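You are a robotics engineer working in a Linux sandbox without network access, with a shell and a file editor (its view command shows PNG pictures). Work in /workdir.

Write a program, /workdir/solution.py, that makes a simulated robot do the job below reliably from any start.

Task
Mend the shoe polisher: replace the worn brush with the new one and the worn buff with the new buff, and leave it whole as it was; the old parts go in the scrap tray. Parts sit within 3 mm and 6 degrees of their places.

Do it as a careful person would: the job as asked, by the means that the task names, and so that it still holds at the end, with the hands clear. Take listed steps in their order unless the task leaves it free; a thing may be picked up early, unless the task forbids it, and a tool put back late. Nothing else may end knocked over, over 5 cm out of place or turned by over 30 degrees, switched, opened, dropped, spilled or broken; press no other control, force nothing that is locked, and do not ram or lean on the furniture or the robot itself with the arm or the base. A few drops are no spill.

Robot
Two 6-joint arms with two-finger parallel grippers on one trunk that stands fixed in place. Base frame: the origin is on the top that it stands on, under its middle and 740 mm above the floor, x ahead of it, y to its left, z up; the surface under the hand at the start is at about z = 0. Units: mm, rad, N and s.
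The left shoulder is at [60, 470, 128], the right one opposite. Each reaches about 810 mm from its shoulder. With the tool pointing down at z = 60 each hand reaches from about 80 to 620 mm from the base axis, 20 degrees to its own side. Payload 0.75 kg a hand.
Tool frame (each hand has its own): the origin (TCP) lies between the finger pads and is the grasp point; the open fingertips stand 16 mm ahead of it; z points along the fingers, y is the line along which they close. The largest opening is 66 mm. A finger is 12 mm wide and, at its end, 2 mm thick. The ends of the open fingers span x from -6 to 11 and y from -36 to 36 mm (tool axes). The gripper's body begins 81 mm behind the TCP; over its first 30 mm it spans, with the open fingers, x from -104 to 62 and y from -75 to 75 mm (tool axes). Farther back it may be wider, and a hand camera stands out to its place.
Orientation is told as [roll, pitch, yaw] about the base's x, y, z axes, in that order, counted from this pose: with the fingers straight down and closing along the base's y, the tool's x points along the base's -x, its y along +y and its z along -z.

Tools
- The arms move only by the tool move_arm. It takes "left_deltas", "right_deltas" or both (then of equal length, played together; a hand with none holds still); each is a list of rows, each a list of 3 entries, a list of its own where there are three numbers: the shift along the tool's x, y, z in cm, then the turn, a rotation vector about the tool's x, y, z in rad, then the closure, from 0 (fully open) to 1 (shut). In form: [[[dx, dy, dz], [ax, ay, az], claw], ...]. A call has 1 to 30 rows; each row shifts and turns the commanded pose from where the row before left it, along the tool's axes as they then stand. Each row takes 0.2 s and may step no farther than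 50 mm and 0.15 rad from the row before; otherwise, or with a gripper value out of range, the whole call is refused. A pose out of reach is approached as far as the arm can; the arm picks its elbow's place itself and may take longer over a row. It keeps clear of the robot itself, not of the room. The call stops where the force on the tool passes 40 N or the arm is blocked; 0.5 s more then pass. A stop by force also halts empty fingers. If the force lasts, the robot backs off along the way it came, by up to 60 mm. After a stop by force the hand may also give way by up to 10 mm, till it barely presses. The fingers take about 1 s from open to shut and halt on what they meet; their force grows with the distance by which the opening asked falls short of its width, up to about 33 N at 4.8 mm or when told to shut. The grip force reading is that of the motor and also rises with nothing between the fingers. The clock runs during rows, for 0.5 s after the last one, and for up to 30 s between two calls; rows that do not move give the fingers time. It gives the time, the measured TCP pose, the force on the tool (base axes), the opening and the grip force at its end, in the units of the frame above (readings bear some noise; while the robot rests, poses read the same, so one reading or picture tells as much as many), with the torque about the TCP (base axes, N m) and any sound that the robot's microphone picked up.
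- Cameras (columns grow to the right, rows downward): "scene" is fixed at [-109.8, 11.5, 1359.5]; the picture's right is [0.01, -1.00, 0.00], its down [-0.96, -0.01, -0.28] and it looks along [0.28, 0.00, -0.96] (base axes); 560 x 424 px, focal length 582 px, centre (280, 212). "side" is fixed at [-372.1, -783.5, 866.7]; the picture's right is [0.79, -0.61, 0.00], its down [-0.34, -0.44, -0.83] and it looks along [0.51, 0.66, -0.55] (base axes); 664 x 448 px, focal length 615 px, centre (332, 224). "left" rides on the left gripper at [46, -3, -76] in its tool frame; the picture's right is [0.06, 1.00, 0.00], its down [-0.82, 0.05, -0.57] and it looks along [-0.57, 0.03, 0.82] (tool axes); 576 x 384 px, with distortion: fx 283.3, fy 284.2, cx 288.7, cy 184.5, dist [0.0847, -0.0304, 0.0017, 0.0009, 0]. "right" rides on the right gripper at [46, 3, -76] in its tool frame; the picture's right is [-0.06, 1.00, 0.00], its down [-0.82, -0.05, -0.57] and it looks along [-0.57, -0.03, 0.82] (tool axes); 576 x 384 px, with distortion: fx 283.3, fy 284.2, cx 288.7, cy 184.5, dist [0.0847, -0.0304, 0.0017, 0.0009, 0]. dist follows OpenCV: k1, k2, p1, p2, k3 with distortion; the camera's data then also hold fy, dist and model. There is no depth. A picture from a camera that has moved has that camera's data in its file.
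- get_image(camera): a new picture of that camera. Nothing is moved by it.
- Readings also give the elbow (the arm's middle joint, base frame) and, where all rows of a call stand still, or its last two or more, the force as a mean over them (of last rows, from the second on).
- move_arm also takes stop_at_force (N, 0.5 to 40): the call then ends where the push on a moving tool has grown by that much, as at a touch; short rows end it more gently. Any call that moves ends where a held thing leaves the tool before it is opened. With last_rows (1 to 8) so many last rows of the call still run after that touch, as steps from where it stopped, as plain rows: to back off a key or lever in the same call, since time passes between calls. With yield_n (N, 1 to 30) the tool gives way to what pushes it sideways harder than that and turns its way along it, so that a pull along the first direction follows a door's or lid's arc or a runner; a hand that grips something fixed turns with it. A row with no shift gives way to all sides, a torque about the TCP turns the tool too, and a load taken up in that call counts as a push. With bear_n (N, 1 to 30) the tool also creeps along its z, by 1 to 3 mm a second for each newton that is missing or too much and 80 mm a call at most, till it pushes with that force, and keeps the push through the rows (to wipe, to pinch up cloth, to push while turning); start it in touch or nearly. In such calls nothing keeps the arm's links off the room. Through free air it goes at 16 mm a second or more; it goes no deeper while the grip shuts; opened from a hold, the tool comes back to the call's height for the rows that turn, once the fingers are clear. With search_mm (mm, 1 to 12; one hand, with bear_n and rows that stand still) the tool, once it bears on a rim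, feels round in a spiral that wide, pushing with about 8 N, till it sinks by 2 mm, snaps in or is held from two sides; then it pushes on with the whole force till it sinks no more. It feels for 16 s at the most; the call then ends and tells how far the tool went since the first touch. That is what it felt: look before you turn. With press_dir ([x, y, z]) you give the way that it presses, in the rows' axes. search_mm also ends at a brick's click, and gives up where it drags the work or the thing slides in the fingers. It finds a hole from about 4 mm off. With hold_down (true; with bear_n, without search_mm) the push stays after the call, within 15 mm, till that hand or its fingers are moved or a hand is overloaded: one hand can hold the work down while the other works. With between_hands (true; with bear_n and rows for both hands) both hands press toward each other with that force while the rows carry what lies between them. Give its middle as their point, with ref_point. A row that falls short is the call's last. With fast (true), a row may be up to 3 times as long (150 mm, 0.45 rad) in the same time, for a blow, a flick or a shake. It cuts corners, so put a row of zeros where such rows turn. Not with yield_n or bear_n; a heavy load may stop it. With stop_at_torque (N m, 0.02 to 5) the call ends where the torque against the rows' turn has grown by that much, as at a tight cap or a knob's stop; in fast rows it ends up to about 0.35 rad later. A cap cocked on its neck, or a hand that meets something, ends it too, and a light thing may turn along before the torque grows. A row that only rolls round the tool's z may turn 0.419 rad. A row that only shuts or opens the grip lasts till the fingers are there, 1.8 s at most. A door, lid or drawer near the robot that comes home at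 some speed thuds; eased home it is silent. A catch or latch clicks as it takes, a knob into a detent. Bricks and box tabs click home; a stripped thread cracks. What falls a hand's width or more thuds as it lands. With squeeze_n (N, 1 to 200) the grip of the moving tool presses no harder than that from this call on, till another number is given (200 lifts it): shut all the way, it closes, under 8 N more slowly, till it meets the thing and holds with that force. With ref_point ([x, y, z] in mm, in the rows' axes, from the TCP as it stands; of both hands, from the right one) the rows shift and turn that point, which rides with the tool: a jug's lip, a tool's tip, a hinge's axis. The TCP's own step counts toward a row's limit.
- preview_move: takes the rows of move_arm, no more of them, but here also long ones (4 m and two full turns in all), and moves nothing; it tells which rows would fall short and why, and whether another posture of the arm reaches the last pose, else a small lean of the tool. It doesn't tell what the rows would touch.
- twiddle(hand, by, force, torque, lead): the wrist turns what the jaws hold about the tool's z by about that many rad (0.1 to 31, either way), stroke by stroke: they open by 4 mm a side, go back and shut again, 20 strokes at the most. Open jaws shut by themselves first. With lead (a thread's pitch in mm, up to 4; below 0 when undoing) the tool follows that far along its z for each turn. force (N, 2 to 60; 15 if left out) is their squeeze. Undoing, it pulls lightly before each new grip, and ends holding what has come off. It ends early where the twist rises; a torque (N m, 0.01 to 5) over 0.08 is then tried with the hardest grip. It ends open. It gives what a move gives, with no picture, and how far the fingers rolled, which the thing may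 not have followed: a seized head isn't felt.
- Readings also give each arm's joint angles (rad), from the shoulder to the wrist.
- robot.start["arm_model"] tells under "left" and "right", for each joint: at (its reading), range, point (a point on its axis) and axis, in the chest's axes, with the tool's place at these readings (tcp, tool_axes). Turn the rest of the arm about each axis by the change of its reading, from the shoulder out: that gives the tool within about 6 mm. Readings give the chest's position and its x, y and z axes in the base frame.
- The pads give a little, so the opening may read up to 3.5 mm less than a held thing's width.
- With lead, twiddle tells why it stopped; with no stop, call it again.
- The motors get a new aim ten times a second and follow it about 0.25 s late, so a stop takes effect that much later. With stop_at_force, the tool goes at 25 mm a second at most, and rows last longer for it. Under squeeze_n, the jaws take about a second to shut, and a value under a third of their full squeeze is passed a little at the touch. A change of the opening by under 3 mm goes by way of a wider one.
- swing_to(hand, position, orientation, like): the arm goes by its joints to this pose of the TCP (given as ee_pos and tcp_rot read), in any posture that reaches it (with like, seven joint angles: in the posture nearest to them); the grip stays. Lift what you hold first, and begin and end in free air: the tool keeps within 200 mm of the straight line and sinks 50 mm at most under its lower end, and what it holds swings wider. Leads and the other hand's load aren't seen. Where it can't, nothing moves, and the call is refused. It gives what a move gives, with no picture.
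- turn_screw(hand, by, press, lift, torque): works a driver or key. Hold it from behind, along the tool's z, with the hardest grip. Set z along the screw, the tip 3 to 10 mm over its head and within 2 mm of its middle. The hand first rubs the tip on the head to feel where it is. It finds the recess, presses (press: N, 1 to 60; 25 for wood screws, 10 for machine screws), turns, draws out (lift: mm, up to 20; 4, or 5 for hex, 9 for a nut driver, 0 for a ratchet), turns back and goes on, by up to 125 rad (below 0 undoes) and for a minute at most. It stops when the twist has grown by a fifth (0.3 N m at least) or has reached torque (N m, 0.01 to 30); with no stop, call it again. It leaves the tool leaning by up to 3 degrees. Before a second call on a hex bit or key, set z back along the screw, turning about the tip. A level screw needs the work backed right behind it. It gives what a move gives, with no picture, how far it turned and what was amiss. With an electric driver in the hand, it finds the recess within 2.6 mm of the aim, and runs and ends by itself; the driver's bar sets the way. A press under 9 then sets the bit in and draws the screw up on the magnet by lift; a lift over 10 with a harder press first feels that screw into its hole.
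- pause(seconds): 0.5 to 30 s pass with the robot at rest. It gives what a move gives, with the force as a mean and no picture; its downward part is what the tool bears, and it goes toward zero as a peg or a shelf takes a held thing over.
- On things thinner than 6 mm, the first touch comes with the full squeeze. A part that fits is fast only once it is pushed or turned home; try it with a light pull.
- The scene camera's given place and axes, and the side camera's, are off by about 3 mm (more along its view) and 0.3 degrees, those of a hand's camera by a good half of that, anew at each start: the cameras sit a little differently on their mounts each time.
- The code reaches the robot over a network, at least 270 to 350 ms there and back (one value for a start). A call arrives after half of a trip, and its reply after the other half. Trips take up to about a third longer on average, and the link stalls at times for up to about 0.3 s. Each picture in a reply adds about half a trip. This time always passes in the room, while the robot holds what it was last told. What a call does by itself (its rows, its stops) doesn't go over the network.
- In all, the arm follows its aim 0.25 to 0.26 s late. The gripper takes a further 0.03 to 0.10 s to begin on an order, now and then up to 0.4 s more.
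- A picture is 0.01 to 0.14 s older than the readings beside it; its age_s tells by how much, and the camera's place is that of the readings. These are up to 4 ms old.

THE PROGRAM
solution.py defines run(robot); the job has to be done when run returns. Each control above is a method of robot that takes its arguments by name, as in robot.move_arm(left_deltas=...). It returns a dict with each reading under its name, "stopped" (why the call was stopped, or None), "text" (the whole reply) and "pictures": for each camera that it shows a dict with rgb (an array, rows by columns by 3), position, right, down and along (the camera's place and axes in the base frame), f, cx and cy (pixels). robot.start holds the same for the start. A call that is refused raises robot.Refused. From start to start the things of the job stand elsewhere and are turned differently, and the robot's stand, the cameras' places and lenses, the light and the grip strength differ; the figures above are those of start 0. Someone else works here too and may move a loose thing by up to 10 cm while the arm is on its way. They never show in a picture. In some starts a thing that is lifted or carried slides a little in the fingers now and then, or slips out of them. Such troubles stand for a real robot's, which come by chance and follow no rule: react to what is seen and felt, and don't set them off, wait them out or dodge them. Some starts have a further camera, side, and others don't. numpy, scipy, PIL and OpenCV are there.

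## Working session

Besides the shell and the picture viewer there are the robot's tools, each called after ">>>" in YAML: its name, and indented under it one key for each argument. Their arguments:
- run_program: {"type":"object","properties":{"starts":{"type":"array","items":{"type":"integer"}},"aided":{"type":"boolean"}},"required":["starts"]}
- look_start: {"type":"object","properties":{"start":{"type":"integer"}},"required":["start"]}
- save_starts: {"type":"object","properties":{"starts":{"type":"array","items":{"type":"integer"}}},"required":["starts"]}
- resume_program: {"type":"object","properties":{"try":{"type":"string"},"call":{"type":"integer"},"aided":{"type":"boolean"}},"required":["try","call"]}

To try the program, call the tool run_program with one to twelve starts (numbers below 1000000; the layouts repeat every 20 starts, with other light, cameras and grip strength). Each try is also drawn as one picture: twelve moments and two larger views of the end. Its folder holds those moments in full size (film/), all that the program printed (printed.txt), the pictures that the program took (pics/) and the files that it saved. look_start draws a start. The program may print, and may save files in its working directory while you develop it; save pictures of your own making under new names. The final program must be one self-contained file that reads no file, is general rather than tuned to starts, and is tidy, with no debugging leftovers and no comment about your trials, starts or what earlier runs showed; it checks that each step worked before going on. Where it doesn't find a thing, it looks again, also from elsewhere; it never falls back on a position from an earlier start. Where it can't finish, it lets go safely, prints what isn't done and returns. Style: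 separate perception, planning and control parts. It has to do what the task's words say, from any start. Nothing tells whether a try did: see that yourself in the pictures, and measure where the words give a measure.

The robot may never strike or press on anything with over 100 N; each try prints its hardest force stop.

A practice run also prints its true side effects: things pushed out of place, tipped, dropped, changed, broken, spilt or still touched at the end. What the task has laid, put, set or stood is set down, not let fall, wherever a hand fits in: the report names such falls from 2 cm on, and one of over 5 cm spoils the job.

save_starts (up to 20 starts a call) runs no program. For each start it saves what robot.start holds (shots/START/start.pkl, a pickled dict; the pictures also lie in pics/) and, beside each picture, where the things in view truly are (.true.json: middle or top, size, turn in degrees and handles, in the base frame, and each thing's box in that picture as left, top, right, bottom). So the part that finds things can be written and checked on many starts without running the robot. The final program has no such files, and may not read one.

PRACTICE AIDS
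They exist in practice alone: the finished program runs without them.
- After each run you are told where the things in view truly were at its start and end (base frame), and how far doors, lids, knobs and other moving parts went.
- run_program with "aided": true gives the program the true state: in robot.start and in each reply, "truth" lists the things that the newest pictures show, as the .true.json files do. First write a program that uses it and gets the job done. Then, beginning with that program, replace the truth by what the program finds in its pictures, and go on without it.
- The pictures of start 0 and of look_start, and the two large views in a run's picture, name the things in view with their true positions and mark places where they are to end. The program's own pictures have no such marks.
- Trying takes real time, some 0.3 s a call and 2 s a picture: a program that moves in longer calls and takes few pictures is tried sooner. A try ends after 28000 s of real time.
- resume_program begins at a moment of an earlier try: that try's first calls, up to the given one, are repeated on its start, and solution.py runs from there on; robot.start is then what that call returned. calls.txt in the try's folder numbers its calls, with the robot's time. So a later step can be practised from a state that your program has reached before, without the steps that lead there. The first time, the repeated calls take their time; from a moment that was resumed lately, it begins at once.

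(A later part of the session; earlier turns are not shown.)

```bash
cd /workdir; cat src/j_job.py
```

```text
# =============================================================================
# The job
# =============================================================================
SURE = 0.42
"""The least score of an outline that counts as a sighting."""


class Job:
    def __init__(self, robot):
        self.robot = robot
        left, right = Arm(robot, "left"), Arm(robot, "right")
        self.room = Room([left.linkage.shoulder, right.linkage.shoulder])
        self.hands = [Hand(self.room, left, right), Hand(self.room, right, left)]
        self.stands = {name: Stand(picture) for name, picture in robot.start["pictures"].items()
                       if name in ("scene", "side")}
        self.overview, self.ends = None, []
        self.to_do = ["replacing the brush", "replacing the buff"]

    def do(self):
        self.take_stock()
        for end in self.ends:
            Repair(self, end).do()
            self.to_do.pop(0)

    def look_from(self, name):
        return View(self.robot.get_image(camera=name)["pictures"][name], self.stands[name])

    def rest(self, hand):
        hand.travel(hand.plan.rest())

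    def lookouts(self):
        """Fresh pictures of the bench: from the fixed cameras first, then from the hands."""
        for name in self.stands:
            yield self.look_from(name)
        for hand in self.hands:
            side = np.sign(hand.arm.linkage.shoulder[1])
            for x, y in itertools.product((230, 390), (60, 270)):
                view = hand.view_from(hand.plan.viewpoint(np.array([x, y * side, 0.0]), 430, 1.25))
                if view is not None:
                    yield view
            self.rest(hand)

    def find_figure(self, figure, height, name):
        for view in itertools.chain([self.overview], self.lookouts()):
            fit = figure.find(view, height)
            if fit.score > 0.4:
                return fit.pose
        raise Failure(f"the {name} is nowhere to be seen")

    def take_stock(self):
        """Find the things of the job, and calibrate the arms."""
        room = self.room
        for hand in self.hands:
            self.rest(hand)
        self.overview = self.look_from("scene")
        room.polisher = self.find_figure(POLISHER_FIGURE, AXIS_HEIGHT, "polisher")
        if room.polisher.axis[1] < 0:
            room.polisher = room.polisher.flipped()
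        room.tray = self.find_figure(TRAY_FIGURE, TRAY_HALF[0], "scrap tray")
        new = {name: Part("new " + name, WHEEL, None, WHEEL_FIGURES[colour])
               for name, colour in (("brush", "brown"), ("buff", "yellow"))}
        for part in new.values():
            place_in_cradle(part, self.find_figure(part.figure, CRADLED_HEIGHT, part.name))
        self.set_up_ends(["brush", "buff"], new)

        survey = Survey()
        survey.add(self.overview)
        for shift in (0, 40):
            for hand, end in zip(self.hands, self.ends):
                if survey.support.get(hand.arm.linkage, 0) < 6:
                    self.tour(hand, end.pose.moved(AHEAD * shift), survey)
            survey.adjust()
        fit = find_polisher(survey.views[1:], room.polisher)
        if fit.score < SURE or min(survey.support.get(hand.arm.linkage, 0) for hand in self.hands) < 4:
            raise Failure("the polisher cannot be located well enough")
        room.polisher = fit.pose
        room.tray = TRAY_FIGURE.match([self.overview], room.tray, 20, 0.1).pose
        for part in new.values():
            place_in_cradle(part, part.figure.match([self.overview], part.pose, 20, 0.2).pose)
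        left, right = (rim_lightness(survey.views, fit.pose.along(side * WHEEL.seat)) for side in (1, -1))
        self.set_up_ends(["brush", "buff"] if left >= right else ["buff", "brush"], new)
        self.ends.sort(key=lambda end: end.name != "brush")
        room.note_clutter(survey.points)

    def set_up_ends(self, names, new):
        poses = self.room.polisher, self.room.polisher.flipped()
        self.ends = [End(name, pose, new[name]) for name, pose in zip(names, poses)]
        self.room.parts = [part for end in self.ends for part in (end.worn, end.spacer, end.cap, end.new)]

    def tour(self, hand, end, survey):
        for pose in hand.plan.survey_poses(end):
            view = hand.view_from(pose)
            if view is not None:
                survey.add(view)
        self.rest(hand)

    def keep_up(self):
        """See whether someone has moved the tray or a new wheel."""
        view = self.look_from("scene")
        self.room.tray = followed(view, TRAY_FIGURE, self.room.tray, 0.25)
        for end in self.ends:
            if is_cradled(end.new):
                place_in_cradle(end.new, followed(view, end.new.figure, end.new.pose, 0.55))
        return view

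    def stand_clear(self):
        """Put down whatever is still held, and take both hands away."""
        for hand in self.hands:
            for _ in range(3):
                try:
                    if hand.arm.held is not None:
                        self.put_down(hand)
                    self.rest(hand)
                    break
                except Mishap as mishap:
                    print(f"The {hand.arm.side} hand is not yet clear: {mishap}.")
                    hand.plan.shun()
                    hand.withdraw()

    def is_bare(self, points):
        """Whether the table was seen to be free at these points."""
        view = self.overview
        seen = view.sample(view.coloured("table").astype(np.float32), view.project(points * [1, 1, 0])[None])
        return bool(view.shows(points).all() and seen.mean() > 0.8)

    def check_hold(self, arm, watcher):
        """See, with the watching arm's camera, how the part sits in the arm's fingers."""
        part = arm.held
        fit = find_in_hand(watcher.look(), part.kind, part.pose, self.room.screens([part]))
        if fit.score > SURE:
            part.pose = regular(fit.pose, arm.pose)
            arm.hold = arm.pose.inverse() * part.pose

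    def put_down(self, hand):
        """Set the held part down on a free spot of the table."""
        arm, part = hand.arm, hand.arm.held
        side = np.sign(arm.linkage.shoulder[1]) * self.room.polisher.axis
        near = self.room.polisher.p + 150 * side - 110 * AHEAD
        tool = hand.plan.parking(near, self.is_bare) or hand.plan.parking(near, lambda points: True)
        if tool is None:
            raise Mishap(f"there is no room to put the {part.name} down")
        hand.travel(tool.moved(UP * 25))
        if part.kind is not WHEEL:
            self.check_hold(arm, arm)
        hand.set_down(tool, 0.0)
        hand.let_go()
        part.pose = settled(part.kind, part.pose)
        hand.line(arm.pose.along(-STANDOFF).moved(UP * 10))


def place_in_cradle(part, pose):
    part.pose = Pose(pose.p * [1, 1, 0] + UP * CRADLED_HEIGHT, frame(level(pose.axis)))
    part.cradle = part.pose.moved(UP * (13 - CRADLED_HEIGHT))


def is_cradled(part):
    return part.cradle is not None and abs(part.pose.p[2] - CRADLED_HEIGHT) < 4 and abs(part.pose.axis[2]) < 0.2


def followed(view, figure, pose, least):
    """A thing's pose, changed only if the picture clearly shows it somewhere else."""
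    evidence, area = figure.cover([view], pose, np.zeros((1, 3)))
    fit = figure.match([view], pose, 120, 0.6)
    return fit.pose if fit.score > max(evidence[0] / area + 0.06, least) else pose


class Repair:
    """The work on one end of the shaft, by the hand on that side; the other hand lends its camera."""

    def __init__(self, job, end):
        self.job, self.room, self.end = job, job.room, end
        self.hand, self.helper = job.hands if end.pose.axis[1] > 0 else job.hands[::-1]
        self.arm, self.plan = self.hand.arm, self.hand.plan

    def do(self):
        end = self.end
        self.job.rest(self.helper)
        for step, part in ((self.make_way, end.new), (self.park, end.cap), (self.park, end.spacer),
                           (self.make_way, end.new), (self.scrap, end.worn),
                           (self.mount, end.new), (self.mount, end.spacer), (self.mount, end.cap)):
            try:
                self.persist(step, part)
            except Failure as trouble:
                if part is not end.worn or end.carries(part) or self.arm.held is part:
                    raise
                print(f"Not done: laying the {part.name} in the tray, because {trouble}.")
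        self.job.rest(self.hand)

    def persist(self, step, part):
        for _ in range(6):
            try:
                return step(part)
            except Mishap as mishap:
                print(f"Trying again: {mishap}.")
                self.plan.shun()
        raise Failure(f"the {part.name} could not be handled")

    # -- finding ------------------------------------------------------------------------------
    def sight(self, part, view):
        """The part's pose, if the view shows it at or next to where it is thought to be."""
        screens = self.room.screens([part])
        if part.figure is not None and not on_face(part.pose):
            fit = part.figure.match([view], part.pose, 14, 0.2)
        elif self.end.carries(part):
            fit = find_on_shaft([view], self.end, part, screens)
        else:
            fit = find_resting([view], part.kind, [part.pose], 20, screens)
        return fit.pose if fit.score > SURE else None

    def is_faint(self, part):
        """Whether the part is a worn wheel on its rim, which shows nothing sharp to the hand that takes it."""
        return part is self.end.worn and not on_face(part.pose)

    def locate(self, part):
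        """See where a part that was just let go has come to rest."""
        pose = self.sight(part, self.arm.look())
        if pose is None:
            self.seek(part)
        else:
            part.pose = pose

    def seek(self, part):
        """Look for a part that is not where it was thought to be."""
        part.lost, tried = True, []
        if self.seek_on_shaft(part):
            return
        for view in filter(None, self.views_round(part)):
            for guess in self.candidates(part, view):
                if all(np.linalg.norm(guess.p - place) > 12 for place in tried):
                    tried.append(guess.p)
                    if self.confirm(part, guess, view):
                        return
        raise Failure(f"the {part.name} is nowhere to be seen")

    def view_of(self, target, distance, elevation, away=None):
        return self.hand.view_from(self.plan.viewpoint(target, distance, elevation, away))

    def views_round(self, part):
        """Pictures of the table, from where the part was last outward."""
        place = part.pose.p * [1, 1, 0]
        if part.kind is WHEEL and not on_face(part.pose):
            yield self.view_of(place + UP * WHEEL.radius, 290, 0.95, part.pose.axis)
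        for shift in grid(450, 170):
            if on_bench(place + shift):
                yield self.view_of(place + shift, 270, 1.2)

    def seek_on_shaft(self, part):
        end = self.end
        if Solid(end.pose.along(150), [30, 45]).distances(part.pose.p) > 0:
            return False
        view = self.view_of(end.pose.along(160).p, 170, 0.8, end.pose.axis)
        fit = view and find_on_shaft([view], end, part, self.room.screens([part]))
        if fit and fit.score > SURE:
            part.pose, part.lost = fit.pose, False
        return not part.lost

    def strays(self, part, views):
        """The poses, away from all known things, at which the views show something like the part."""
        view, screens = views[-1], self.room.screens([part])
        if part.kind is WHEEL:
            fits = [fit for fit in find_wheels(views, screens) if figure_of(view, fit.pose) is part.figure]
        else:
            fits = find_strays(view, part.kind, self.room.floor, screens)
        return [fit.pose for fit in fits if fit.score > 0.5
                and self.room.distances(fit.pose.apply([0 * UP, part.kind.half * UP]), [part]).min() > 5]

    def candidates(self, part, view):
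        """Poses at which the view may show a lost part."""
        poses = self.strays(part, [view])[:3]
        if part.figure is not None:
            fit = part.figure.find(view, CRADLED_HEIGHT)
            poses += [fit.pose] if fit.score > 0.65 else []
        return poses

    def confirm(self, part, guess, first_view):
        """Take a close look at a place where the lost part may be."""
        elevation, away = (0.95, None) if on_face(guess) else (0.7, guess.axis)
        view = self.view_of(guess.p, 130 + 1.5 * part.kind.radius, elevation, away)
        if view is None:
            return False
        views = [first_view, view]
        if part.kind is not WHEEL:
            guesses = [guess] + resting_poses(part.kind, guess.p, self.room.floor(guess.p))
            fit = find_resting(views, part.kind, guesses, 20, self.room.screens([part]))
            poses = [fit.pose] if fit.score > SURE else []
        elif guess.p[2] == CRADLED_HEIGHT:
            fit = part.figure.match(views, guess, 20, 0.3)
            poses = [fit.pose] if fit.score > SURE else []
        else:
            poses = self.strays(part, views)
        if poses:
            part.pose, part.lost = poses[0], False
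            if is_cradled(part):
                place_in_cradle(part, part.pose)
        return not part.lost

    # -- taking -------------------------------------------------------------------------------
    def take_hold(self, part):
        """Find the part and shut the fingers on it."""
        hand, arm = self.hand, self.arm
        if arm.held is part:
            return
        arm.grip(66)
        for _ in range(4):
            if part.lost or (self.is_faint(part) and not self.end.carries(part)):
                self.seek(part)
            planned, tool = part.pose, self.plan.grasp(part, self.end.carries(part))
            hand.travel(tool and tool.along(-STANDOFF))
            if self.is_faint(part):
                break
            pose = self.sight(part, arm.look())
            if pose is None:
                part.lost = True
                continue
            part.pose = pose
            if np.linalg.norm(pose.p - planned.p) < 10 and (pose.axis @ planned.axis > 0.9 or on_face(pose)):
                break
        else:
            raise Mishap(f"the {part.name} keeps out of sight")
        tool = self.plan.grasp_like(part, planned, tool)
        arm.grip(opening_for(part.kind))
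        hand.settle(tool.along(-STANDOFF), 3)
        hand.close_on(part, tool)

    def fetch(self, part):
        """Take the part and draw it off the shaft, or lift it from where it rests."""
        hand, end, held = self.hand, self.end, self.arm.held is part
        self.take_hold(part)
        if end.carries(part):
            for more in (0, 8):
                out = PIN_TIP + 7 + part.kind.half - end.place_of(part.pose)
                if out > 3:
                    hand.line(self.arm.pose.moved(end.pose.axis * (out + more)), 5, limit=30, free=False)
            if end.carries(part):
                raise Mishap(f"the {part.name} does not come off")
        elif not held:
            hand.line(self.arm.pose.moved(UP * (30 if part.kind is WHEEL else 20)), 8, free=False)
        if part.kind is WHEEL and on_face(self.arm.hold):
            self.job.put_down(hand)
            raise Mishap(f"the {part.name} lay flat and had to be stood up")

    # -- steps --------------------------------------------------------------------------------
    def make_way(self, part):
        """Slide the new wheel aside in its cradle if it stands in the way of the parts that come off."""
        self.job.keep_up()
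        if np.linalg.norm(self.plan.way_making(self.end)) < 6:
            return
        self.take_hold(part)
        shift = self.plan.way_making(self.end)
        if np.any(shift):
            self.hand.line(self.arm.pose.moved(shift + 3 * unit(shift)), 4, limit=20, free=False)
        self.hand.let_go()
        place_in_cradle(part, part.pose)
        self.hand.withdraw()

    def park(self, part):
        self.fetch(part)
        self.job.put_down(self.hand)
        self.locate(part)

    def scrap(self, part):
        """Lay the worn wheel in the tray."""
        hand, arm, room = self.hand, self.arm, self.room
        self.fetch(part)
        tray = None
        while tray is not room.tray:
            tray = room.tray
            plan = self.plan.scrapping(part, arm.hold, self.tray_halves())
            plan = plan or self.plan.scrapping(part, arm.hold, (-1, 1))
            if plan is None:
                raise Mishap("there is no room in the tray")
            tool, entry, out, resting = plan
            hand.travel(tool.moved(entry))
            self.job.keep_up()
        hand.settle(tool.moved(entry), 2.0)
        hand.set_down(tool, TRAY_FLOOR)
        hand.let_go(66)
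        part.pose = resting
        hand.line(arm.pose.moved(out), 6, free=False)
        hand.line(arm.pose.along(-20).moved(UP * 35))
        self.locate(part)
        if room.within_tray(part.pose.p) < 25:
            raise Mishap(f"the {part.name} is not in the tray")

    def tray_halves(self):
        """The halves of the tray that this hand may fill and still leave the other hand one that it can use."""
        waiting = [end.worn for end in self.job.ends if end is not self.end and end.carries(end.worn)]
        hold = hold_for(WHEEL, 0).inverse()
        return [half for half in (-1, 1) if all(self.helper.plan.scrapping(worn, hold, [-half]) for worn in waiting)]

    def mount(self, part):
        """Slide the part onto the shaft and push it home."""
        hand, arm, end, kind = self.hand, self.arm, self.end, part.kind
        if kind is WHEEL:
            self.job.keep_up()
            watch = end.pose.along(PIN_TIP + 14).p
            self.helper.travel(self.helper.plan.viewpoint(watch, 375, 0.61, -end.pose.axis - 0.25 * AHEAD))
        self.fetch(part)
        plan = self.plan.mounting(end)
        if plan is None:
            self.job.put_down(hand)
            raise Mishap(f"the {part.name} is badly held")
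        arm.hold, seat = plan
        before = seat.along(kind.short_of(PIN_TIP + 13))
        hand.travel(before.moved(UP * 15) * arm.hold.inverse())
        for aside in PROBES:
            self.job.check_hold(arm, self.helper.arm if kind is WHEEL else arm)
            offset = seat.R @ np.append(aside, 0)
            hand.settle(before.moved(offset) * arm.hold.inverse(), 1.5)
            if self.push_home(part, seat.moved(offset)):
                break
            hand.line(before * arm.hold.inverse(), 5, free=False)
        else:
            raise Mishap(f"the {part.name} does not go onto the shaft")
        hand.let_go()
        part.pose = end.pose.along(end.place_of(part.pose))
        hand.withdraw()
        pose = self.sight(part, arm.look())
        if pose is None or end.place_of(pose) > kind.seat + (1.5 if kind is CAP else 6):
            raise Mishap(f"the {part.name} is not in its place")
        self.job.rest(self.helper)

    def push_home(self, part, seat):
        """Bring the held part over the pin and to its seat; tell whether it got there."""
        hand, arm, kind = self.hand, self.arm, part.kind

        def short():
            return self.end.place_of(part.pose) - kind.seat

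        def tool(distance):
            return seat.along(distance) * arm.hold.inverse()

        gate = kind.short_of(PIN_TIP if kind is CAP else SHOULDER)
        if not hand.approach(tool(gate + 3.5), 12):
            return False
        hand.line(tool(4 if kind is CAP else -2), 3, 12, free=False)
        while kind is WHEEL and short() > gate - 5 and arm.feel_in(-seat.axis):
            pass
        if short() > gate - 5:
            return False
        if kind is CAP:
            hand.press(-seat.axis, 22)
            return True
        if short() > 2:
            seat = Pose(part.pose.p - seat.axis * short(), seat.R)
            hand.line(tool(short() + 2), free=False)
            hand.line(tool(-2), 3, 18, free=False)
        return short() < 3.5


PROBES = [(0, 0), (0, 0), (1.5, 0), (-1.5, 0), (0, 1.5), (0, -1.5)]


def run(robot):
    job = Job(robot)
    try:
        job.do()
    except (Failure, Mishap, robot.Refused) as trouble:
        print(f"Not done: {' and '.join(job.to_do)}, because {trouble}.")
    job.stand_clear()
```

```bash
cd /workdir; cat src/h_plan.py src/i_control.py
```

```text
# =============================================================================
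# Planning: the room
# =============================================================================
class Solid:
    """A box with three half sizes, or a drum with a radius and a half length."""

    def __init__(self, pose, half):
        self.pose, self.half = pose, np.asarray(half, float)

    def distances(self, points):
        local = np.abs(self.pose.local(points))
        if len(self.half) == 2:
            local = np.stack([np.hypot(local[..., 0], local[..., 1]), local[..., 2]], -1)
        over = local - self.half
        return np.linalg.norm(np.maximum(over, 0), axis=-1) + np.minimum(over.max(-1), 0)


def column(point, radius, height):
    return Solid(Pose([point[0], point[1], 0.0], np.eye(3)), [radius, height])


class Room:
    """What is known to stand where."""

    def __init__(self, shoulders):
        self.robot = [column([0, 0], 52, 125), Solid(Pose([-80, 0, 340], frame([-0.34, 0, 1])), [32, 260])]
        for shoulder in shoulders:
            self.robot += [column(shoulder, 115, 22), column(shoulder, 72, 170)]
        self.polisher, self.tray, self.parts, self.clutter = None, None, [], None

    def solids(self, but=()):
        solids = list(self.robot)
        if self.polisher is not None:
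            foot = self.polisher.moved(-UP * AXIS_HEIGHT)
            solids += [Solid(self.polisher, half) for half in ([51, 66], [36, 76], [24, 100.7], [16, PIN_TIP])]
            solids += [Solid(foot, [14, 61, 71]), Solid(foot, [70, 42, 58])]
        if self.tray is not None:
            for i, sign in itertools.product((1, 2), (-1, 1)):
                wall = np.where(np.arange(3) == i, 1.5, TRAY_HALF)
                solids.append(Solid(self.tray.moved(self.tray.R[:, i] * sign * (TRAY_HALF[i] - 1.5)), wall))
        for part in self.parts:
            if part not in but and not part.lost:
                solids.append(Solid(part.pose, [part.kind.radius, part.kind.half]))
            if part.cradle is not None:
                solids.append(Solid(part.cradle, [13, 50, 32]))
        return solids

    def note_clutter(self, points):
        """Keep those of the surveyed points that belong to no known thing."""
        points = points[(points[:, 2] > 12) & (points[:, 2] < 300)]
        points = points[np.min([solid.distances(points) for solid in self.solids()], 0) > 22]
        if len(points) > 2:
            company = cKDTree(points).query(points, 3)[0][:, 2]
            self.clutter = cKDTree(points[company < 45]) if np.any(company < 45) else None

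    def distances(self, points, but=()):
        """How far each point is from the nearest thing; the table does not count."""
        nearest = np.min([solid.distances(points) for solid in self.solids(but)], 0)
        if self.clutter is not None:
            nearest = np.minimum(nearest, self.clutter.query(points, distance_upper_bound=90)[0] - 12)
        return nearest

    def within_tray(self, points):
        """How far inside the tray's walls the outermost of the points is."""
        return np.min(TRAY_HALF[1:] - 3 - np.abs(self.tray.local(points)[..., 1:]))

    def floor(self, point):
        return TRAY_FLOOR if self.within_tray(point) > 0 else 0.0

    def screens(self, but=()):
        """The round things that can hide a part from a camera."""
        return [(BARE_POLISHER, self.polisher)] + [(part.kind.body, part.pose) for part in self.parts
                                                   if part not in but and not part.lost]


# =============================================================================
# Planning: the hand
# =============================================================================
HAND_BODY = np.vstack([
    [[x, y, z] for x in np.linspace(-104, 62, 8) for y in np.linspace(-75, 75, 7) for z in (-81, -115)
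     if z == -81 or abs(y) == 75 or x in (-104, 62)],
    box_corners((-104, -50), (-30, 0, 30), (-160,)), circle(45, -160, 8), circle(50, -215, 8)])
CAMERA_PLACE = np.array([46.0, 0.0, -76.0])
CAMERA_DIP = 0.607
"""The angle between the tool's z and its camera's line of sight."""
STANDOFF = 45.0
PARKING_LEANS = [(0, np.radians(40)), (150, np.radians(31))]
"""The cost of a lean of the tool at which a cap or spacer is stood on the table, and that lean."""


def finger_points(opening):
    return np.array([[x, side * (opening / 2 + y), z] for z, x0, x1, thick in FINGER_SECTIONS
                     for x in (x0, (x0 + x1) / 2, x1) for y in (0, thick) for side in (-1, 1)]) - UP


def leaning(away, pitch):
    """Tool axes that point against `away` and down by the pitch, with the camera on the low side."""
    c, s = np.cos(pitch), np.sin(pitch)
    return frame(-away * c - UP * s, away * s - UP * c)


def looking(target, away, elevation, distance):
    """The tool pose from which the camera sees the target just beyond the fingertips."""
    R = leaning(away, elevation + CAMERA_DIP - 0.3)
    eye = target + distance * (away * np.cos(elevation) + UP * np.sin(elevation))
    return Pose(eye - R @ CAMERA_PLACE, R)


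def hold_for(kind, slant):
    """The tool's pose in a part's frame, whose x points to the side from which the hand comes.

    A wheel is held by its faces, with the fingertips clear of the flange.  A cap or spacer is held
    by its rim, the tool slanted to its axis and the fingertips just short of its inner face.
    """
    if kind is WHEEL:
        return Pose([46, 0, 0], frame([-1, 0, 0], [0, 1, 0]))
    c, s = np.cos(slant), np.sin(slant)
    return Pose([16 * s - 6 * c - 2.5, 0, 16 * c + 6 * s + 1.5 - kind.half], frame([-s, 0, -c], [-c, 0, s]))


def holds_by_bore():
    """The tool's poses in the frame of a wheel that lies flat: one fingertip in its bore, one at its rim."""
    axes = [frame(-UP, [0, side, 0]) for side in (-1, 1)]
    return [Pose(np.array([30, 0, WHEEL.half + 13]) - 2.5 * R[:, 0], R) for R in axes]


def regular(pose, tool):
    """A held part's pose, spun about its axis so that its x points to the hand."""
    return Pose(pose.p, frame(pose.axis, tool.along(-200).p - pose.p))


def both_ways(kind, pose):
    """A part's pose and, if its two ends are alike, the reversed one."""
    return [pose] if kind is CAP else [pose, pose.flipped()]


def wheel_layings(spot, away):
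    """The ways to leave a wheel on a spot: their cost, its pose, the shifts in and out, its pose at rest.

    At best the wheel's lower edge is set down and the fingers slip out from under it; else it is stood up.
    """
    for tilt_cost, tilt in ((0, 30), (40, 36), (90, 44), (600, 54)):
        c, s, _ = heading(np.radians(tilt))
        up_face, face = away * c + UP * s, UP * c - away * s
        wheel = Pose(spot + (up_face - away) * WHEEL.radius + face * WHEEL.half, frame(face, up_face))
        for cost, entry in ((0, UP * 44), (120, UP * 10 + up_face * 75)):
            yield cost + tilt_cost, wheel, entry, away * 38, Pose(spot + UP * WHEEL.half, np.eye(3))
    for roll in (0, 0.5):
        wheel = Pose(spot + UP * WHEEL.radius, frame(away)).spun(UP * roll)
        yield 2000, wheel, UP * 44, wheel.R[:, 0] * 38, wheel


def awkwardness(joints):
    """The cost of a posture with a stretched elbow or with a wrist that is straight or much turned."""
    _, _, elbow, twist, bend, roll = np.abs(joints)
    excess = np.maximum([1.0 - elbow, 0.6 - bend, bend - 1.3, roll - 2.3], 0)
    return 25 * twist + 20 * roll + excess @ [400, 600, 300, 900]


class Planner:
    """Chooses poses and routes for one arm."""

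    def __init__(self, room, arm, other):
        self.room, self.arm, self.other, self.linkage = room, arm, other, arm.linkage
        self.chosen, self.shunned = None, []

    def posture(self, pose):
        """The elbow-up joint angles for a tool pose, or None if it is out of reach."""
        linkage = self.linkage
        joints = np.array([linkage.zero[0], 0.0, 1.9, 0.0, 1.2, 0.0])
        now, then = level(linkage.true_tool(joints).p - linkage.shoulder), level(pose.p - linkage.shoulder)
        joints[0] += turn_of(turn_between(now, then)) @ linkage.axes[0]
        axes = linkage.true_tool(joints).R
        joints = linkage.joints_for(Pose(pose.p, turn_between(axes[:, 2], pose.axis) @ axes), joints)
        joints[5] += turn_of(pose.R @ linkage.true_tool(joints).R.T) @ linkage.unfold(joints)[2][5]
        joints = linkage.joints_for(pose, joints)
        if joints[4] < 0:
            joints = linkage.joints_for(pose, joints * [1, 1, 1, 1, -1, 1] + [0, 0, 0, np.pi, 0, np.pi])
        joints = (joints + np.pi) % (2 * np.pi) - np.pi
        return joints if self.reaches(joints, pose, 0.06) and joints[4] > 0.2 else None

    def within_limits(self, joints, margin):
        low, high = self.linkage.limits.T
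        return np.all((joints > low + margin) & (joints < high - margin))

    def reaches(self, joints, pose, margin):
        miss = self.linkage.true_tool(joints).step_to(pose)
        return self.within_limits(joints, margin) and joints[2] > 0.4 and np.abs(miss).max() < 0.05

    def clearances(self, poses, opening, but=(), load=None):
        """For each tool pose, the room round the hand's body, and round the fingers with their load."""
        near = finger_points(opening)
        if load is not None:
            near = np.vstack([near, load])
        points = np.array([pose.apply(np.vstack([HAND_BODY, near])) for pose in poses])
        distances = self.room.distances(points, but)
        others = cKDTree(self.other.pose.apply(np.vstack([HAND_BODY, finger_points(66)])))
        distances = np.minimum(distances, others.query(points, distance_upper_bound=90)[0] - 20)
        body = np.minimum(distances, points[..., 2])[:, :len(HAND_BODY)].min(1)
        return body, distances[:, len(HAND_BODY):].min(1), points[:, len(HAND_BODY):, 2].min(1)

    def choose(self, options, opening, but=(), load=None):
        """The best of (cost, tool poses, result) options; tight, awkward and shunned poses cost more."""
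        least, best = np.inf, None
        for cost, poses, result in sorted(options, key=lambda option: option[0]):
            if cost >= least:
                break
            body, fingers, lowest = (values.min() for values in self.clearances(poses, opening, but, load))
            cost += 8 * max(25 - body, 0) + 15 * max(10 - fingers, 0)
            cost += sum(5 * max(40 - poses[0].apart(pose), 0) for pose in self.shunned)
            if body < 3 or fingers < -1.5 or lowest < -1.5 or cost >= least:
                continue
            postures = [self.posture(pose) for pose in (poses[0], poses[-1])]
            if all(joints is not None for joints in postures) and np.ptp(postures, axis=0).max() < 1.2:
                cost += max(map(awkwardness, postures))
                if cost < least:
                    least, best, self.chosen = cost, result, poses[0]
        return best

    def shun(self):
        """Prefer other poses to the one last chosen, which did not work."""
        self.shunned += [self.chosen] if self.chosen else []

    def route(self, goal):
        """Joint angles up from where the hand is, across as low as there is room, and down to the goal."""
        arm, last = self.arm, self.posture(goal)
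        if last is None:
            raise Mishap("a pose is out of reach")
        start, least, best = arm.pose, 1e4, None
        load = None if arm.held is None else arm.hold.apply(arm.held.kind.skin)
        low = min(start.p[2], goal.p[2])
        ways = itertools.product(np.arange(low, max(low, 330) + 1, 25), (0, -50, -110, 70))
        for cost, height, bulge in sorted((0.6 * height + abs(bulge), height, bulge) for height, bulge in ways):
            if cost >= least:
                break
            rise = self.line(start, arm.joints, start.moved(UP * max(height - start.p[2], 0)))
            fall = self.line(goal, last, goal.moved(UP * max(height - goal.p[2], 0)))
            path = np.vstack([rise[:-1], self.swing(rise[-1], fall[-1], bulge), fall[-2::-1]])
            poses = [self.linkage.true_tool(joints) for joints in path]
            room = np.min(self.clearances(poses, arm.opening, [arm.held], load), 0)
            cost += np.sum(np.maximum(22 - room, 0) ** 2)
            blocked = np.any(room < min(4, room[0] - 1, room[-1] - 1))
            if cost < least and not blocked and self.within_limits(path, 0):
                least, best = cost, path[1:]
        if best is None:
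            raise Mishap("there is no free route")
        return best

    def swing(self, first, last, bulge):
        """Joint angles from first to last, the tool bulging away from the shoulder by so much."""
        shares = np.linspace(0, 1, int(np.abs((last - first) * [18, 18, 14, 11, 11, 10]).max()) + 3)[:, None]
        middle = (first + last) / 2
        pose = self.linkage.true_tool(middle)
        aside = self.linkage.joints_for(pose.moved(level(pose.p - self.linkage.shoulder) * bulge), middle)
        return first + shares * (last - first) + np.sin(np.pi * shares) * (aside - middle)

    def line(self, start, joints, goal, step=25.0):
        """Joint angles along a straight line as far as the arm reaches, beginning with the given ones."""
        span = start.step_to(goal)
        count = int(np.ceil(max(np.linalg.norm(span[:3]), 250 * np.linalg.norm(span[3:])) / step))
        path = [joints]
        for i in range(count):
            pose = start.towards(goal, (i + 1) / count)
            joints = self.linkage.joints_for(pose, path[-1])
            if not self.reaches(joints, pose, 0.02):
                break
            path.append(joints)

    def rest(self):
        """A pose in which the arm is out of the way and hides nothing."""
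        return Pose([self.linkage.shoulder[0] + 230, 0.93 * self.linkage.shoulder[1], 320], TOOL_DOWN)

    def viewpoint(self, target, distance, elevation, away=None):
        """A pose for looking at the target, if possible from the given side."""
        away = level(self.linkage.shoulder - target if away is None else away)
        options = []
        for swing, more, rise in itertools.product(np.arange(-3, 3.1, 0.4) + 0.2, (0, 40, 90), (0, 0.2, -0.25, -0.5)):
            pose = looking(target, turn(UP * swing) @ away, elevation + rise, distance + more)
            options.append((150 * abs(swing) + more + 300 * abs(rise), [pose], pose))
        return self.choose([option for option in options if option[1][0].p[2] > 60], 66)

    def survey_poses(self, end):
        """Varied poses round one end of the polisher, all well above it."""
        out = level(end.axis)
        front = np.cross(out, UP) * np.sign(np.cross(out, UP)[0])
        spots = [(0, 120, 320, -front, 90, 0), (120, 200, 230, -front, 90, 0), (30, 140, 215, -front, 60, 0),
                 (110, 140, 230, out, 40, 1), (0, 190, 205, -front, 90, 0), (-60, 220, 215, out - front, 72, 0),
                 (0, 215, 205, out, 60, 0), (10, 215, 215, out, 42, 0), (-90, 150, 215, out - 0.4 * front, 108, 0)]
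        poses = []
        for ahead, outward, z, away, pitch, sideways in spots:
            R = leaning(unit(away), np.radians(pitch))
            place = end.p + front * ahead + out * outward + UP * (z - end.p[2])
            poses.append(Pose(place, frame(R[:, 2], -front) if sideways else R))
        return [pose for pose in poses if self.choose([(0, [pose], True)], 66)]

    def grasp(self, part, mounted):
        """The tool pose for taking a part where it is."""
        kind, pose, options = part.kind, part.pose, []
        if on_face(pose):
            upright = Pose(pose.p, frame(pose.axis * np.sign(pose.axis[2])))
            sides = [(0, upright.spun(UP * yaw)) for yaw in np.arange(16) * np.pi / 8]
            slants = [(0, 40), (60, 30), (200, 20)]
        else:
            ways = [(0, pose)] if mounted and kind is not WHEEL else [(0, pose), (1000 * (kind is CAP), pose.flipped())]
            sides = [(cost + 200 * abs(roll), Pose(way.p, frame(way.axis)).spun(UP * roll))
                     for cost, way in ways for roll in (0, -0.25, 0.25, -0.5, 0.5, -0.85, 0.85)]
            slants = [(0, 60), (80, 70)]
        holds = [(cost, hold_for(kind, np.radians(slant))) for cost, slant in slants]
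        if kind is WHEEL:
            holds = [(0, hold) for hold in holds_by_bore()] if on_face(pose) else holds[:1]
        for (side_cost, side), (hold_cost, hold) in itertools.product(sides, holds):
            tool = side * hold
            options.append((side_cost + hold_cost, [tool, tool.along(-STANDOFF)], tool))
        return self.choose(options, opening_for(kind), [part])

    @staticmethod
    def grasp_like(part, planned, tool):
        """The planned grasp, moved to where the part has now been seen."""
        axis = part.pose.axis * np.sign(part.pose.axis @ planned.axis)
        return Pose(part.pose.p, turn_between(planned.axis, axis)) * Pose(tool.p - planned.p, tool.R)

    def mounting(self, end):
        """The held part's hold and its pose at its seat, as seen by the hand that brings it there."""
        part, options = self.arm.held, []
        for hold, roll in itertools.product(both_ways(part.kind, self.arm.hold), (0, -0.25, 0.25, -0.5, 0.5)):
            seat = end.pose.along(part.kind.seat).spun(UP * roll)
            before = seat.along(part.kind.short_of(PIN_TIP + 13))
            options.append((200 * abs(roll), [before * hold.inverse(), seat * hold.inverse()], (hold, seat)))
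        return self.choose(options, opening_for(part.kind), [part])

    def parking(self, near, bare):
        """The tool pose that sets the held part down on bare table, so that it can be taken again.

        A wheel, and a cap that is held by its open end, are set on their rims with both ends in reach.
        """
        part, hold = self.arm.held, self.arm.hold
        kind = part.kind
        spots = np.array([near[0], near[1], 0.0]) + grid(260, 26)
        rims = spots[:, None] + circle(kind.radius + 12, 10)
        room = self.room.distances(rims, [part]).min(1)
        slant = angle_between(-UP, hold.axis)
        tips = [(cost, min(lean - slant, 0)) for cost, lean in PARKING_LEANS]
        if kind is WHEEL or slant > np.pi / 2:
            tips = [(0, -np.pi / 2), (100, 0.12 - np.pi / 2)]
        options = []
        for spot, rim, free in zip(spots, rims, room):
            if free < 22 or spot[0] < 30 or not on_bench(spot) or self.room.floor(spot) > 0 or not bare(rim):
                continue
            cost = 0.4 * np.linalg.norm(spot[:2] - near[:2]) + 3 * max(70 - free, 0)
            for (tip_cost, tip), yaw in itertools.product(tips, np.arange(12) * np.pi / 6):
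                pose = Pose(spot, turn(UP * yaw) @ turn([0, tip, 0]))
                tool = pose.moved(UP * kind.depth_below(pose)) * hold.inverse()
                back = tool.along(-STANDOFF).moved(UP * 10)
                crowding = 2 * max(230 - np.linalg.norm(back.along(-160).p[:2]), 0)
                end_on = 0 if on_face(pose) else 300 * abs(pose.axis @ level(spot - self.linkage.shoulder))
                options.append((cost + tip_cost + crowding + end_on, [tool, back], tool))
        return self.choose(options, opening_for(kind), [part])

    def scrapping(self, part, hold, halves):
        """The tool pose that sets a wheel into one of the tray's halves (-1 or 1).

        With it come the shift from which the wheel is brought in, the shift by which the fingers
        slip out, and the pose in which the wheel comes to rest.
        """
        room, options = self.room, []
        others = [other for other in room.parts if other is not part and other.pose.p[2] < 60]
        for half, slot, yaw in itertools.product(halves, range(46, 85, 6), np.arange(16) * np.pi / 8):
            spot = room.tray.along(half * slot).p * [1, 1, 0] + UP * TRAY_FLOOR
            gap = min([np.linalg.norm((other.pose.p - spot)[:2]) - other.kind.radius for other in others] + [99])
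            place_cost = 0.5 * np.linalg.norm(spot - self.linkage.shoulder) + 90 * abs(np.sin(yaw)) - 5 * slot
            place_cost += 30 * max(WHEEL.radius + 8 - gap, 0)
            for cost, wheel, entry, out, resting in wheel_layings(spot, turn(UP * yaw) @ room.tray.axis):
                skin = np.vstack([wheel.apply(WHEEL.skin), resting.apply(WHEEL.skin)])
                inside = room.within_tray(skin[skin[:, 2] < 36])
                for way in both_ways(WHEEL, wheel) if inside > 2 else ():
                    tool = way * hold.inverse()
                    shifts = 0 * UP, out, out + UP * 40, entry / 2, entry + UP * 45, entry
                    options.append((place_cost + cost + 25 * max(9 - inside, 0),
                                    [tool.moved(shift) for shift in shifts], (tool, entry, out, resting)))
        return self.choose(options, 66, [part], hold.apply(WHEEL.skin))

    def way_making(self, end):
        """The least shift that takes the new wheel out of the way of the parts that come off."""
        lane = Solid(end.pose.along(190), [60, 60, 38])
        rim = end.new.pose.apply(WHEEL.skin)
        for shift in grid(60, 4):
            if lane.distances(rim + shift).min() > 0 and self.room.distances(
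                    rim[rim[:, 2] > 35] + shift, [end.new]).min() > 5:
                return shift
        return np.zeros(3)


def opening_for(kind):
    return min(kind.width + 20, 66.0)


# =============================================================================
# Control
# =============================================================================
PLAY = np.array([5.4, 8.7, 8.1, 2.5, 2.0, 4.8]) * 1e-3
"""How far friction leaves each moving joint behind its aim."""


class Arm:
    """Moves one arm by its joint angles, making up for their play and for the sag of the tool."""

    def __init__(self, robot, side):
        self.robot, self.side = robot, side
        self.linkage = Linkage(robot.start, side)
        self.closure, self.held, self.hold = 0.0, None, None
        self.aim, self.sag = tool_reading(robot.start, side), np.zeros(6)
        self._read(robot.start)

    @property
    def pose(self):
        return self.linkage.true_tool(self.joints)

    def _read(self, reply):
        self.reading = tool_reading(reply, self.side)
        angles = np.array(reply[self.side + "_joint angles"])[self.linkage.moving]
        self.joints = self.linkage.solve(self.reading, angles)
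        self.opening = reply[self.side + "_grip_width"]
        self.force = np.array(reply[self.side + "_contact_force"])
        self.heard = str(reply.get("heard") or "")

    def _send(self, aims, closure=None, **options):
        """Command these tool poses in turn, then the closure; tell whether the call ran to its end."""
        rows, passed = [], [self.aim]
        for aim in aims:
            span = passed[-1].step_to(aim)
            count = int(max(np.linalg.norm(span[:3]) / 45, np.linalg.norm(span[3:]) / 0.135)) + 1
            for _ in range(count):
                shift, spin = span.reshape(2, 3) @ passed[-1].R / count
                rows.append([(shift / 10).tolist(), spin.tolist(), self.closure])
                passed.append(passed[-1].nudged(span / count))
        if closure is not None:
            self.closure = closure
            rows.append([[0, 0, 0], [0, 0, 0], closure])
        self.aim, stopped = passed[-1], None
        while rows and not stopped:
            reply = self.robot.move_arm(**{self.side + "_deltas": rows[:30]}, **options)
            rows, stopped = rows[30:], reply["stopped"]
            self._read(reply)
        if stopped:
            self.aim = nearest_on(passed, self.reading.p) if "row's line" in stopped else self.reading
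        self._follow_load()
        return not stopped

    def _follow_load(self):
        part = self.held
        if part is not None:
            part.pose = self.pose * self.hold
            if self.opening < 0.5 * part.kind.width:
                self.held, part.lost = None, True
                raise Mishap(f"the {part.name} slipped out of the fingers")

    def follow(self, path, free=True, **options):
        """Go through these joint angles; free says that nothing is touched on the way."""
        aims, way, passed = [], np.zeros(6), self.joints
        for joints, coming in zip(path, [*path[1:], path[-1]]):
            moves = np.abs(coming - passed) > 0.001
            way, passed = np.where(moves, np.sign(coming - passed), way), np.where(moves, joints, passed)
            aims.append(self.linkage.unfold(joints + PLAY * way)[0].nudged(self.sag))
        gain = 0.95 if np.abs(path - self.joints).max() > 0.2 else 0.6
        if not self._send(aims, **options) or (free and np.linalg.norm(self.force) > 16):
            return False
        if free:
            self.sag += gain * self.reading.step_to(self.linkage.unfold(path[-1])[0])
            self.sag[:3] /= max(1, np.linalg.norm(self.sag[:3]) / 15)
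            if np.linalg.norm(self.sag[3:]) > 0.04:  # too much for a sag: the robot has changed the aim
                self.aim, self.sag = self.aim.nudged(-self.sag), np.zeros(6)
        return True

    def grip(self, opening):
        """Stop pressing on whatever is touched, then move the fingers."""
        self._send([self.reading.nudged(self.sag)], float(np.clip(1 - opening / 66, 0, 1)))

    def feel_in(self, direction):
        """Press this way, feel round for a hole and push into it; tell whether one was found."""
        start = self.reading
        self._send([self.aim], bear_n=10, search_mm=3, press_dir=(direction @ self.pose.R).tolist())
        self.aim = self.reading
        return (self.reading.p - start.p) @ direction > 8

    def look(self):
        picture = self.robot.get_image(camera=self.side)["pictures"][self.side]
        return View(picture, self.linkage, self.joints, self.opening)


class Hand:
    """An arm with its planner: the moves from which the job is made."""

    def __init__(self, room, arm, other):
        self.arm, self.plan = arm, Planner(room, arm, other)

    def miss(self, goal):
        return self.arm.pose.apart(goal)

    def travel(self, goal):
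        """Go to a pose in free air, round whatever stands between."""
        if goal is None:
            raise Mishap("no pose was found that the arm can take")
        if self.miss(goal) < 4:
            return
        path = self.plan.route(goal)
        if not (self.arm.follow(path) and self.miss(goal) < 40 and self.settle(goal, 8)):
            reached = np.abs(path - self.arm.joints).max(1).argmin()
            self.arm.follow(path[max(reached - 4, 0):reached + 1][::-1], free=False)
            raise Mishap("the arm was held up on its way")

    def view_from(self, pose):
        """A picture from this tool pose, or None if the arm cannot get there."""
        try:
            self.travel(pose)
        except Mishap:
            return None
        return self.arm.look()

    def line(self, goal, step=20.0, limit=None, free=True):
        """Go straight; with a limit, stop where the push grows by that many newtons."""
        path = self.plan.line(self.arm.pose, self.arm.joints, goal, step)[1:]
        return len(path) == 0 or self.arm.follow(path, free, **({"stop_at_force": limit} if limit else {}))

    def settle(self, goal, tolerance):
        """Correct the pose a few times; tell whether it is then within the tolerance."""
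        for _ in range(3):
            if self.miss(goal) > tolerance:
                self.line(goal)
        return self.miss(goal) <= tolerance

    def approach(self, goal, limit):
        """Go straight and exactly to a pose close to something; tell whether the way was free."""
        if not (self.line(goal.towards(self.arm.pose, 0.2), 5, limit) and self.line(goal, 4, limit)):
            return False
        return self.settle(goal, 1.0) or self.miss(goal) < 4

    def press(self, direction, force):
        """Press this way, step by step, until something snaps in or bears that force."""
        start = self.arm.pose
        for depth in np.arange(4, 20, 2):
            self.line(start.moved(direction * depth), free=False)
            if "snap" in self.arm.heard or -self.arm.force @ direction > force:
                return

    def close_on(self, part, tool):
        """From its standoff, put the fingers round a part and shut them."""
        arm, standoff = self.arm, self.arm.pose
        by_bore = part.kind is WHEEL and on_face(part.pose)
        if self.approach(tool, 6 if by_bore else 15):
            arm.grip(0)
            if -4 < arm.opening - (WHEEL.radius - 3 if by_bore else part.kind.width) < 2:
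                arm.held, arm.hold = part, arm.pose.inverse() * regular(part.pose, arm.pose)
                arm.hold.p[1] *= by_bore
                return
            arm.grip(opening_for(part.kind))
        self.line(standoff, free=False)
        raise Mishap(f"the fingers did not get hold of the {part.name}")

    def let_go(self, opening=None):
        part, self.arm.held = self.arm.held, None
        self.arm.grip(opening or opening_for(part.kind))

    def withdraw(self):
        self.line(self.arm.pose.along(-STANDOFF))

    def set_down(self, tool, floor):
        """Bring the tool to about this pose, and lower it until the ground, at this height, bears the part."""
        arm, start = self.arm, self.arm.pose

        def gap(pose):
            held = pose * arm.hold
            return held.p[2] - arm.held.kind.depth_below(held) - floor

        tool = tool.moved(-UP * gap(tool))
        self.line(tool.moved(UP * 10), 5, limit=8)
        self.line(tool.moved(-UP), 2, limit=8, free=False)
        if gap(arm.pose) > 8:
            self.line(start, free=False)
            raise Mishap(f"something lies under the {arm.held.name}")
```

```bash
cd /workdir; ls runs | tail -20; cat dev/brief.py; for s in 6 8; do echo == $s; cat runs/024_start$s/printed.txt | cut -c1-200 | head -40; done
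```

```text
021_start6
021_start7
021_start8
022_start0
023_start0
023_start2
023_start3
023_start4
023_start5
023_start6
023_start7
023_start8
024_start0
024_start12
024_start2
024_start3
024_start4
024_start6
024_start8
024_start9
# brief.py RUNNO [start ...] : noteworthy lines of the traces
import sys,glob,re
for d in sorted(glob.glob(f'/workdir/runs/{sys.argv[1]}_start*'),key=lambda d:int(d.split('start')[1])):
    if sys.argv[2:] and d.split('start')[1] not in sys.argv[2:]: continue
    print('==',d.split('/')[-1]); step=''
    for l in open(d+'/trace.txt'):
        l=l.rstrip(); s=l.strip(); show=False
        if re.match(r'#\d+ (make_way|park|scrap|mount)',l): step=l; continue
        m=re.search(r'fit (\d\.\d+)',s)
        if s.startswith(('!!','strays','confirm','pushed False','Trace','File')) or 'seek' in s: show=True
        elif s.startswith(('shaft','hand','rest','polisher')) and m:
            dd=[float(x) for x in re.search(r'd\[([^\]]*)\]',s).group(1).split()]; ang=float(re.search(r'([\d.]+)deg',s).group(1))
            show=float(m.group(1))<0.55 or (max(map(abs,dd))>(9 if s.startswith(('rest','pol')) else 3)) or ang>6
        elif s.startswith('figure') and m and step: show=float(m.group(1))<0.6
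        elif s.startswith('way') and not s.startswith('way [0. 0. 0.]'): show=True
        elif s.startswith('#') and ('lim' in s):
            ex=s[s.index(' w ')+3:]
            show=('stopped' in ex and not ('FORCE' in ex and ('lim 8' in s or 'lim 12' in s))) or ('[' in ex and 'stopped' not in ex and not re.search(r"\['heard: (pop|snap)'\]",ex))
        elif s.startswith('set_down'): show=abs(float(re.search(r'gap (-?[\d.]+)',s).group(1)))>4
        elif s.startswith('closed'): show=max(abs(float(x)) for x in re.search(r'miss \[([^\]]*)\]',s).group(1).split())>2.5
        if show:
            if step and step!='-': print(step); step='-'
            print('   ',s[:230])
== 6
Trying again: the worn buff slipped out of the fingers.
Trying again: the worn buff slipped out of the fingers.
Trying again: the fingers did not get hold of the worn buff.
Trying again: there is no free route.
Trying again: something lies under the worn buff.
Trying again: the worn buff lay flat and had to be stood up.
Not done: laying the worn buff in the tray, because the worn buff could not be handled.
Trying again: the buff spacer is badly held.
Trying again: the buff spacer is badly held.
Trying again: the buff spacer is badly held.
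Trying again: the buff spacer is badly held.
Trying again: the buff spacer is badly held.
Trying again: the buff spacer is badly held.
FAILED the buff spacer could not be handled
== 8
Trying again: the worn brush slipped out of the fingers.
Trying again: the fingers did not get hold of the worn brush.
Trying again: the fingers did not get hold of the worn brush.
Trying again: the worn brush lay flat and had to be stood up.
Not done: laying the worn brush in the tray, because the worn brush is nowhere to be seen.
Trying again: the arm was held up on its way.
Trying again: the arm was held up on its way.
Trying again: the arm was held up on its way.
Trying again: no pose was found that the arm can take.
Trying again: no pose was found that the arm can take.
Trying again: no pose was found that the arm can take.
FAILED the brush spacer could not be handled
```

```bash
cd /workdir; ls runs/024_start6; grep -n "badly\|stood up\|^#[0-9]* \(make_way\|park\|scrap\|mount\)\|INJECT\|truth" runs/024_start6/trace.txt | cut -c1-250 | head -70
```

```text
calls.txt
film
film.png
fits.pkl
log.pkl
pics
printed.txt
solution.py
trace.txt
14:#42 make_way new buff
16:#43 park buff cap
27:#58 park buff spacer
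38:#74 make_way new buff
40:#75 scrap worn buff
46:INJECTED P[ 282.4 -214.9   95.5] a[   1. -100.    0.] w 0.0
47:   truth worn buff [438.0, -36.0, 34.0] yaw -82.0 tilt 14
49:#89 scrap worn buff
59:#104 scrap worn buff
69:#123 scrap worn buff
75:#135 scrap worn buff
79:#140 scrap worn buff
83:!! #146 Trying again: the worn buff lay flat and had to be stood up.
85:#146 mount new buff
97:#173 mount buff spacer
106:!! #191 Trying again: the buff spacer is badly held.
107:#191 mount buff spacer
116:!! #208 Trying again: the buff spacer is badly held.
117:#208 mount buff spacer
126:!! #222 Trying again: the buff spacer is badly held.
127:#222 mount buff spacer
136:!! #236 Trying again: the buff spacer is badly held.
137:#236 mount buff spacer
146:!! #252 Trying again: the buff spacer is badly held.
147:#252 mount buff spacer
156:!! #269 Trying again: the buff spacer is badly held.
```

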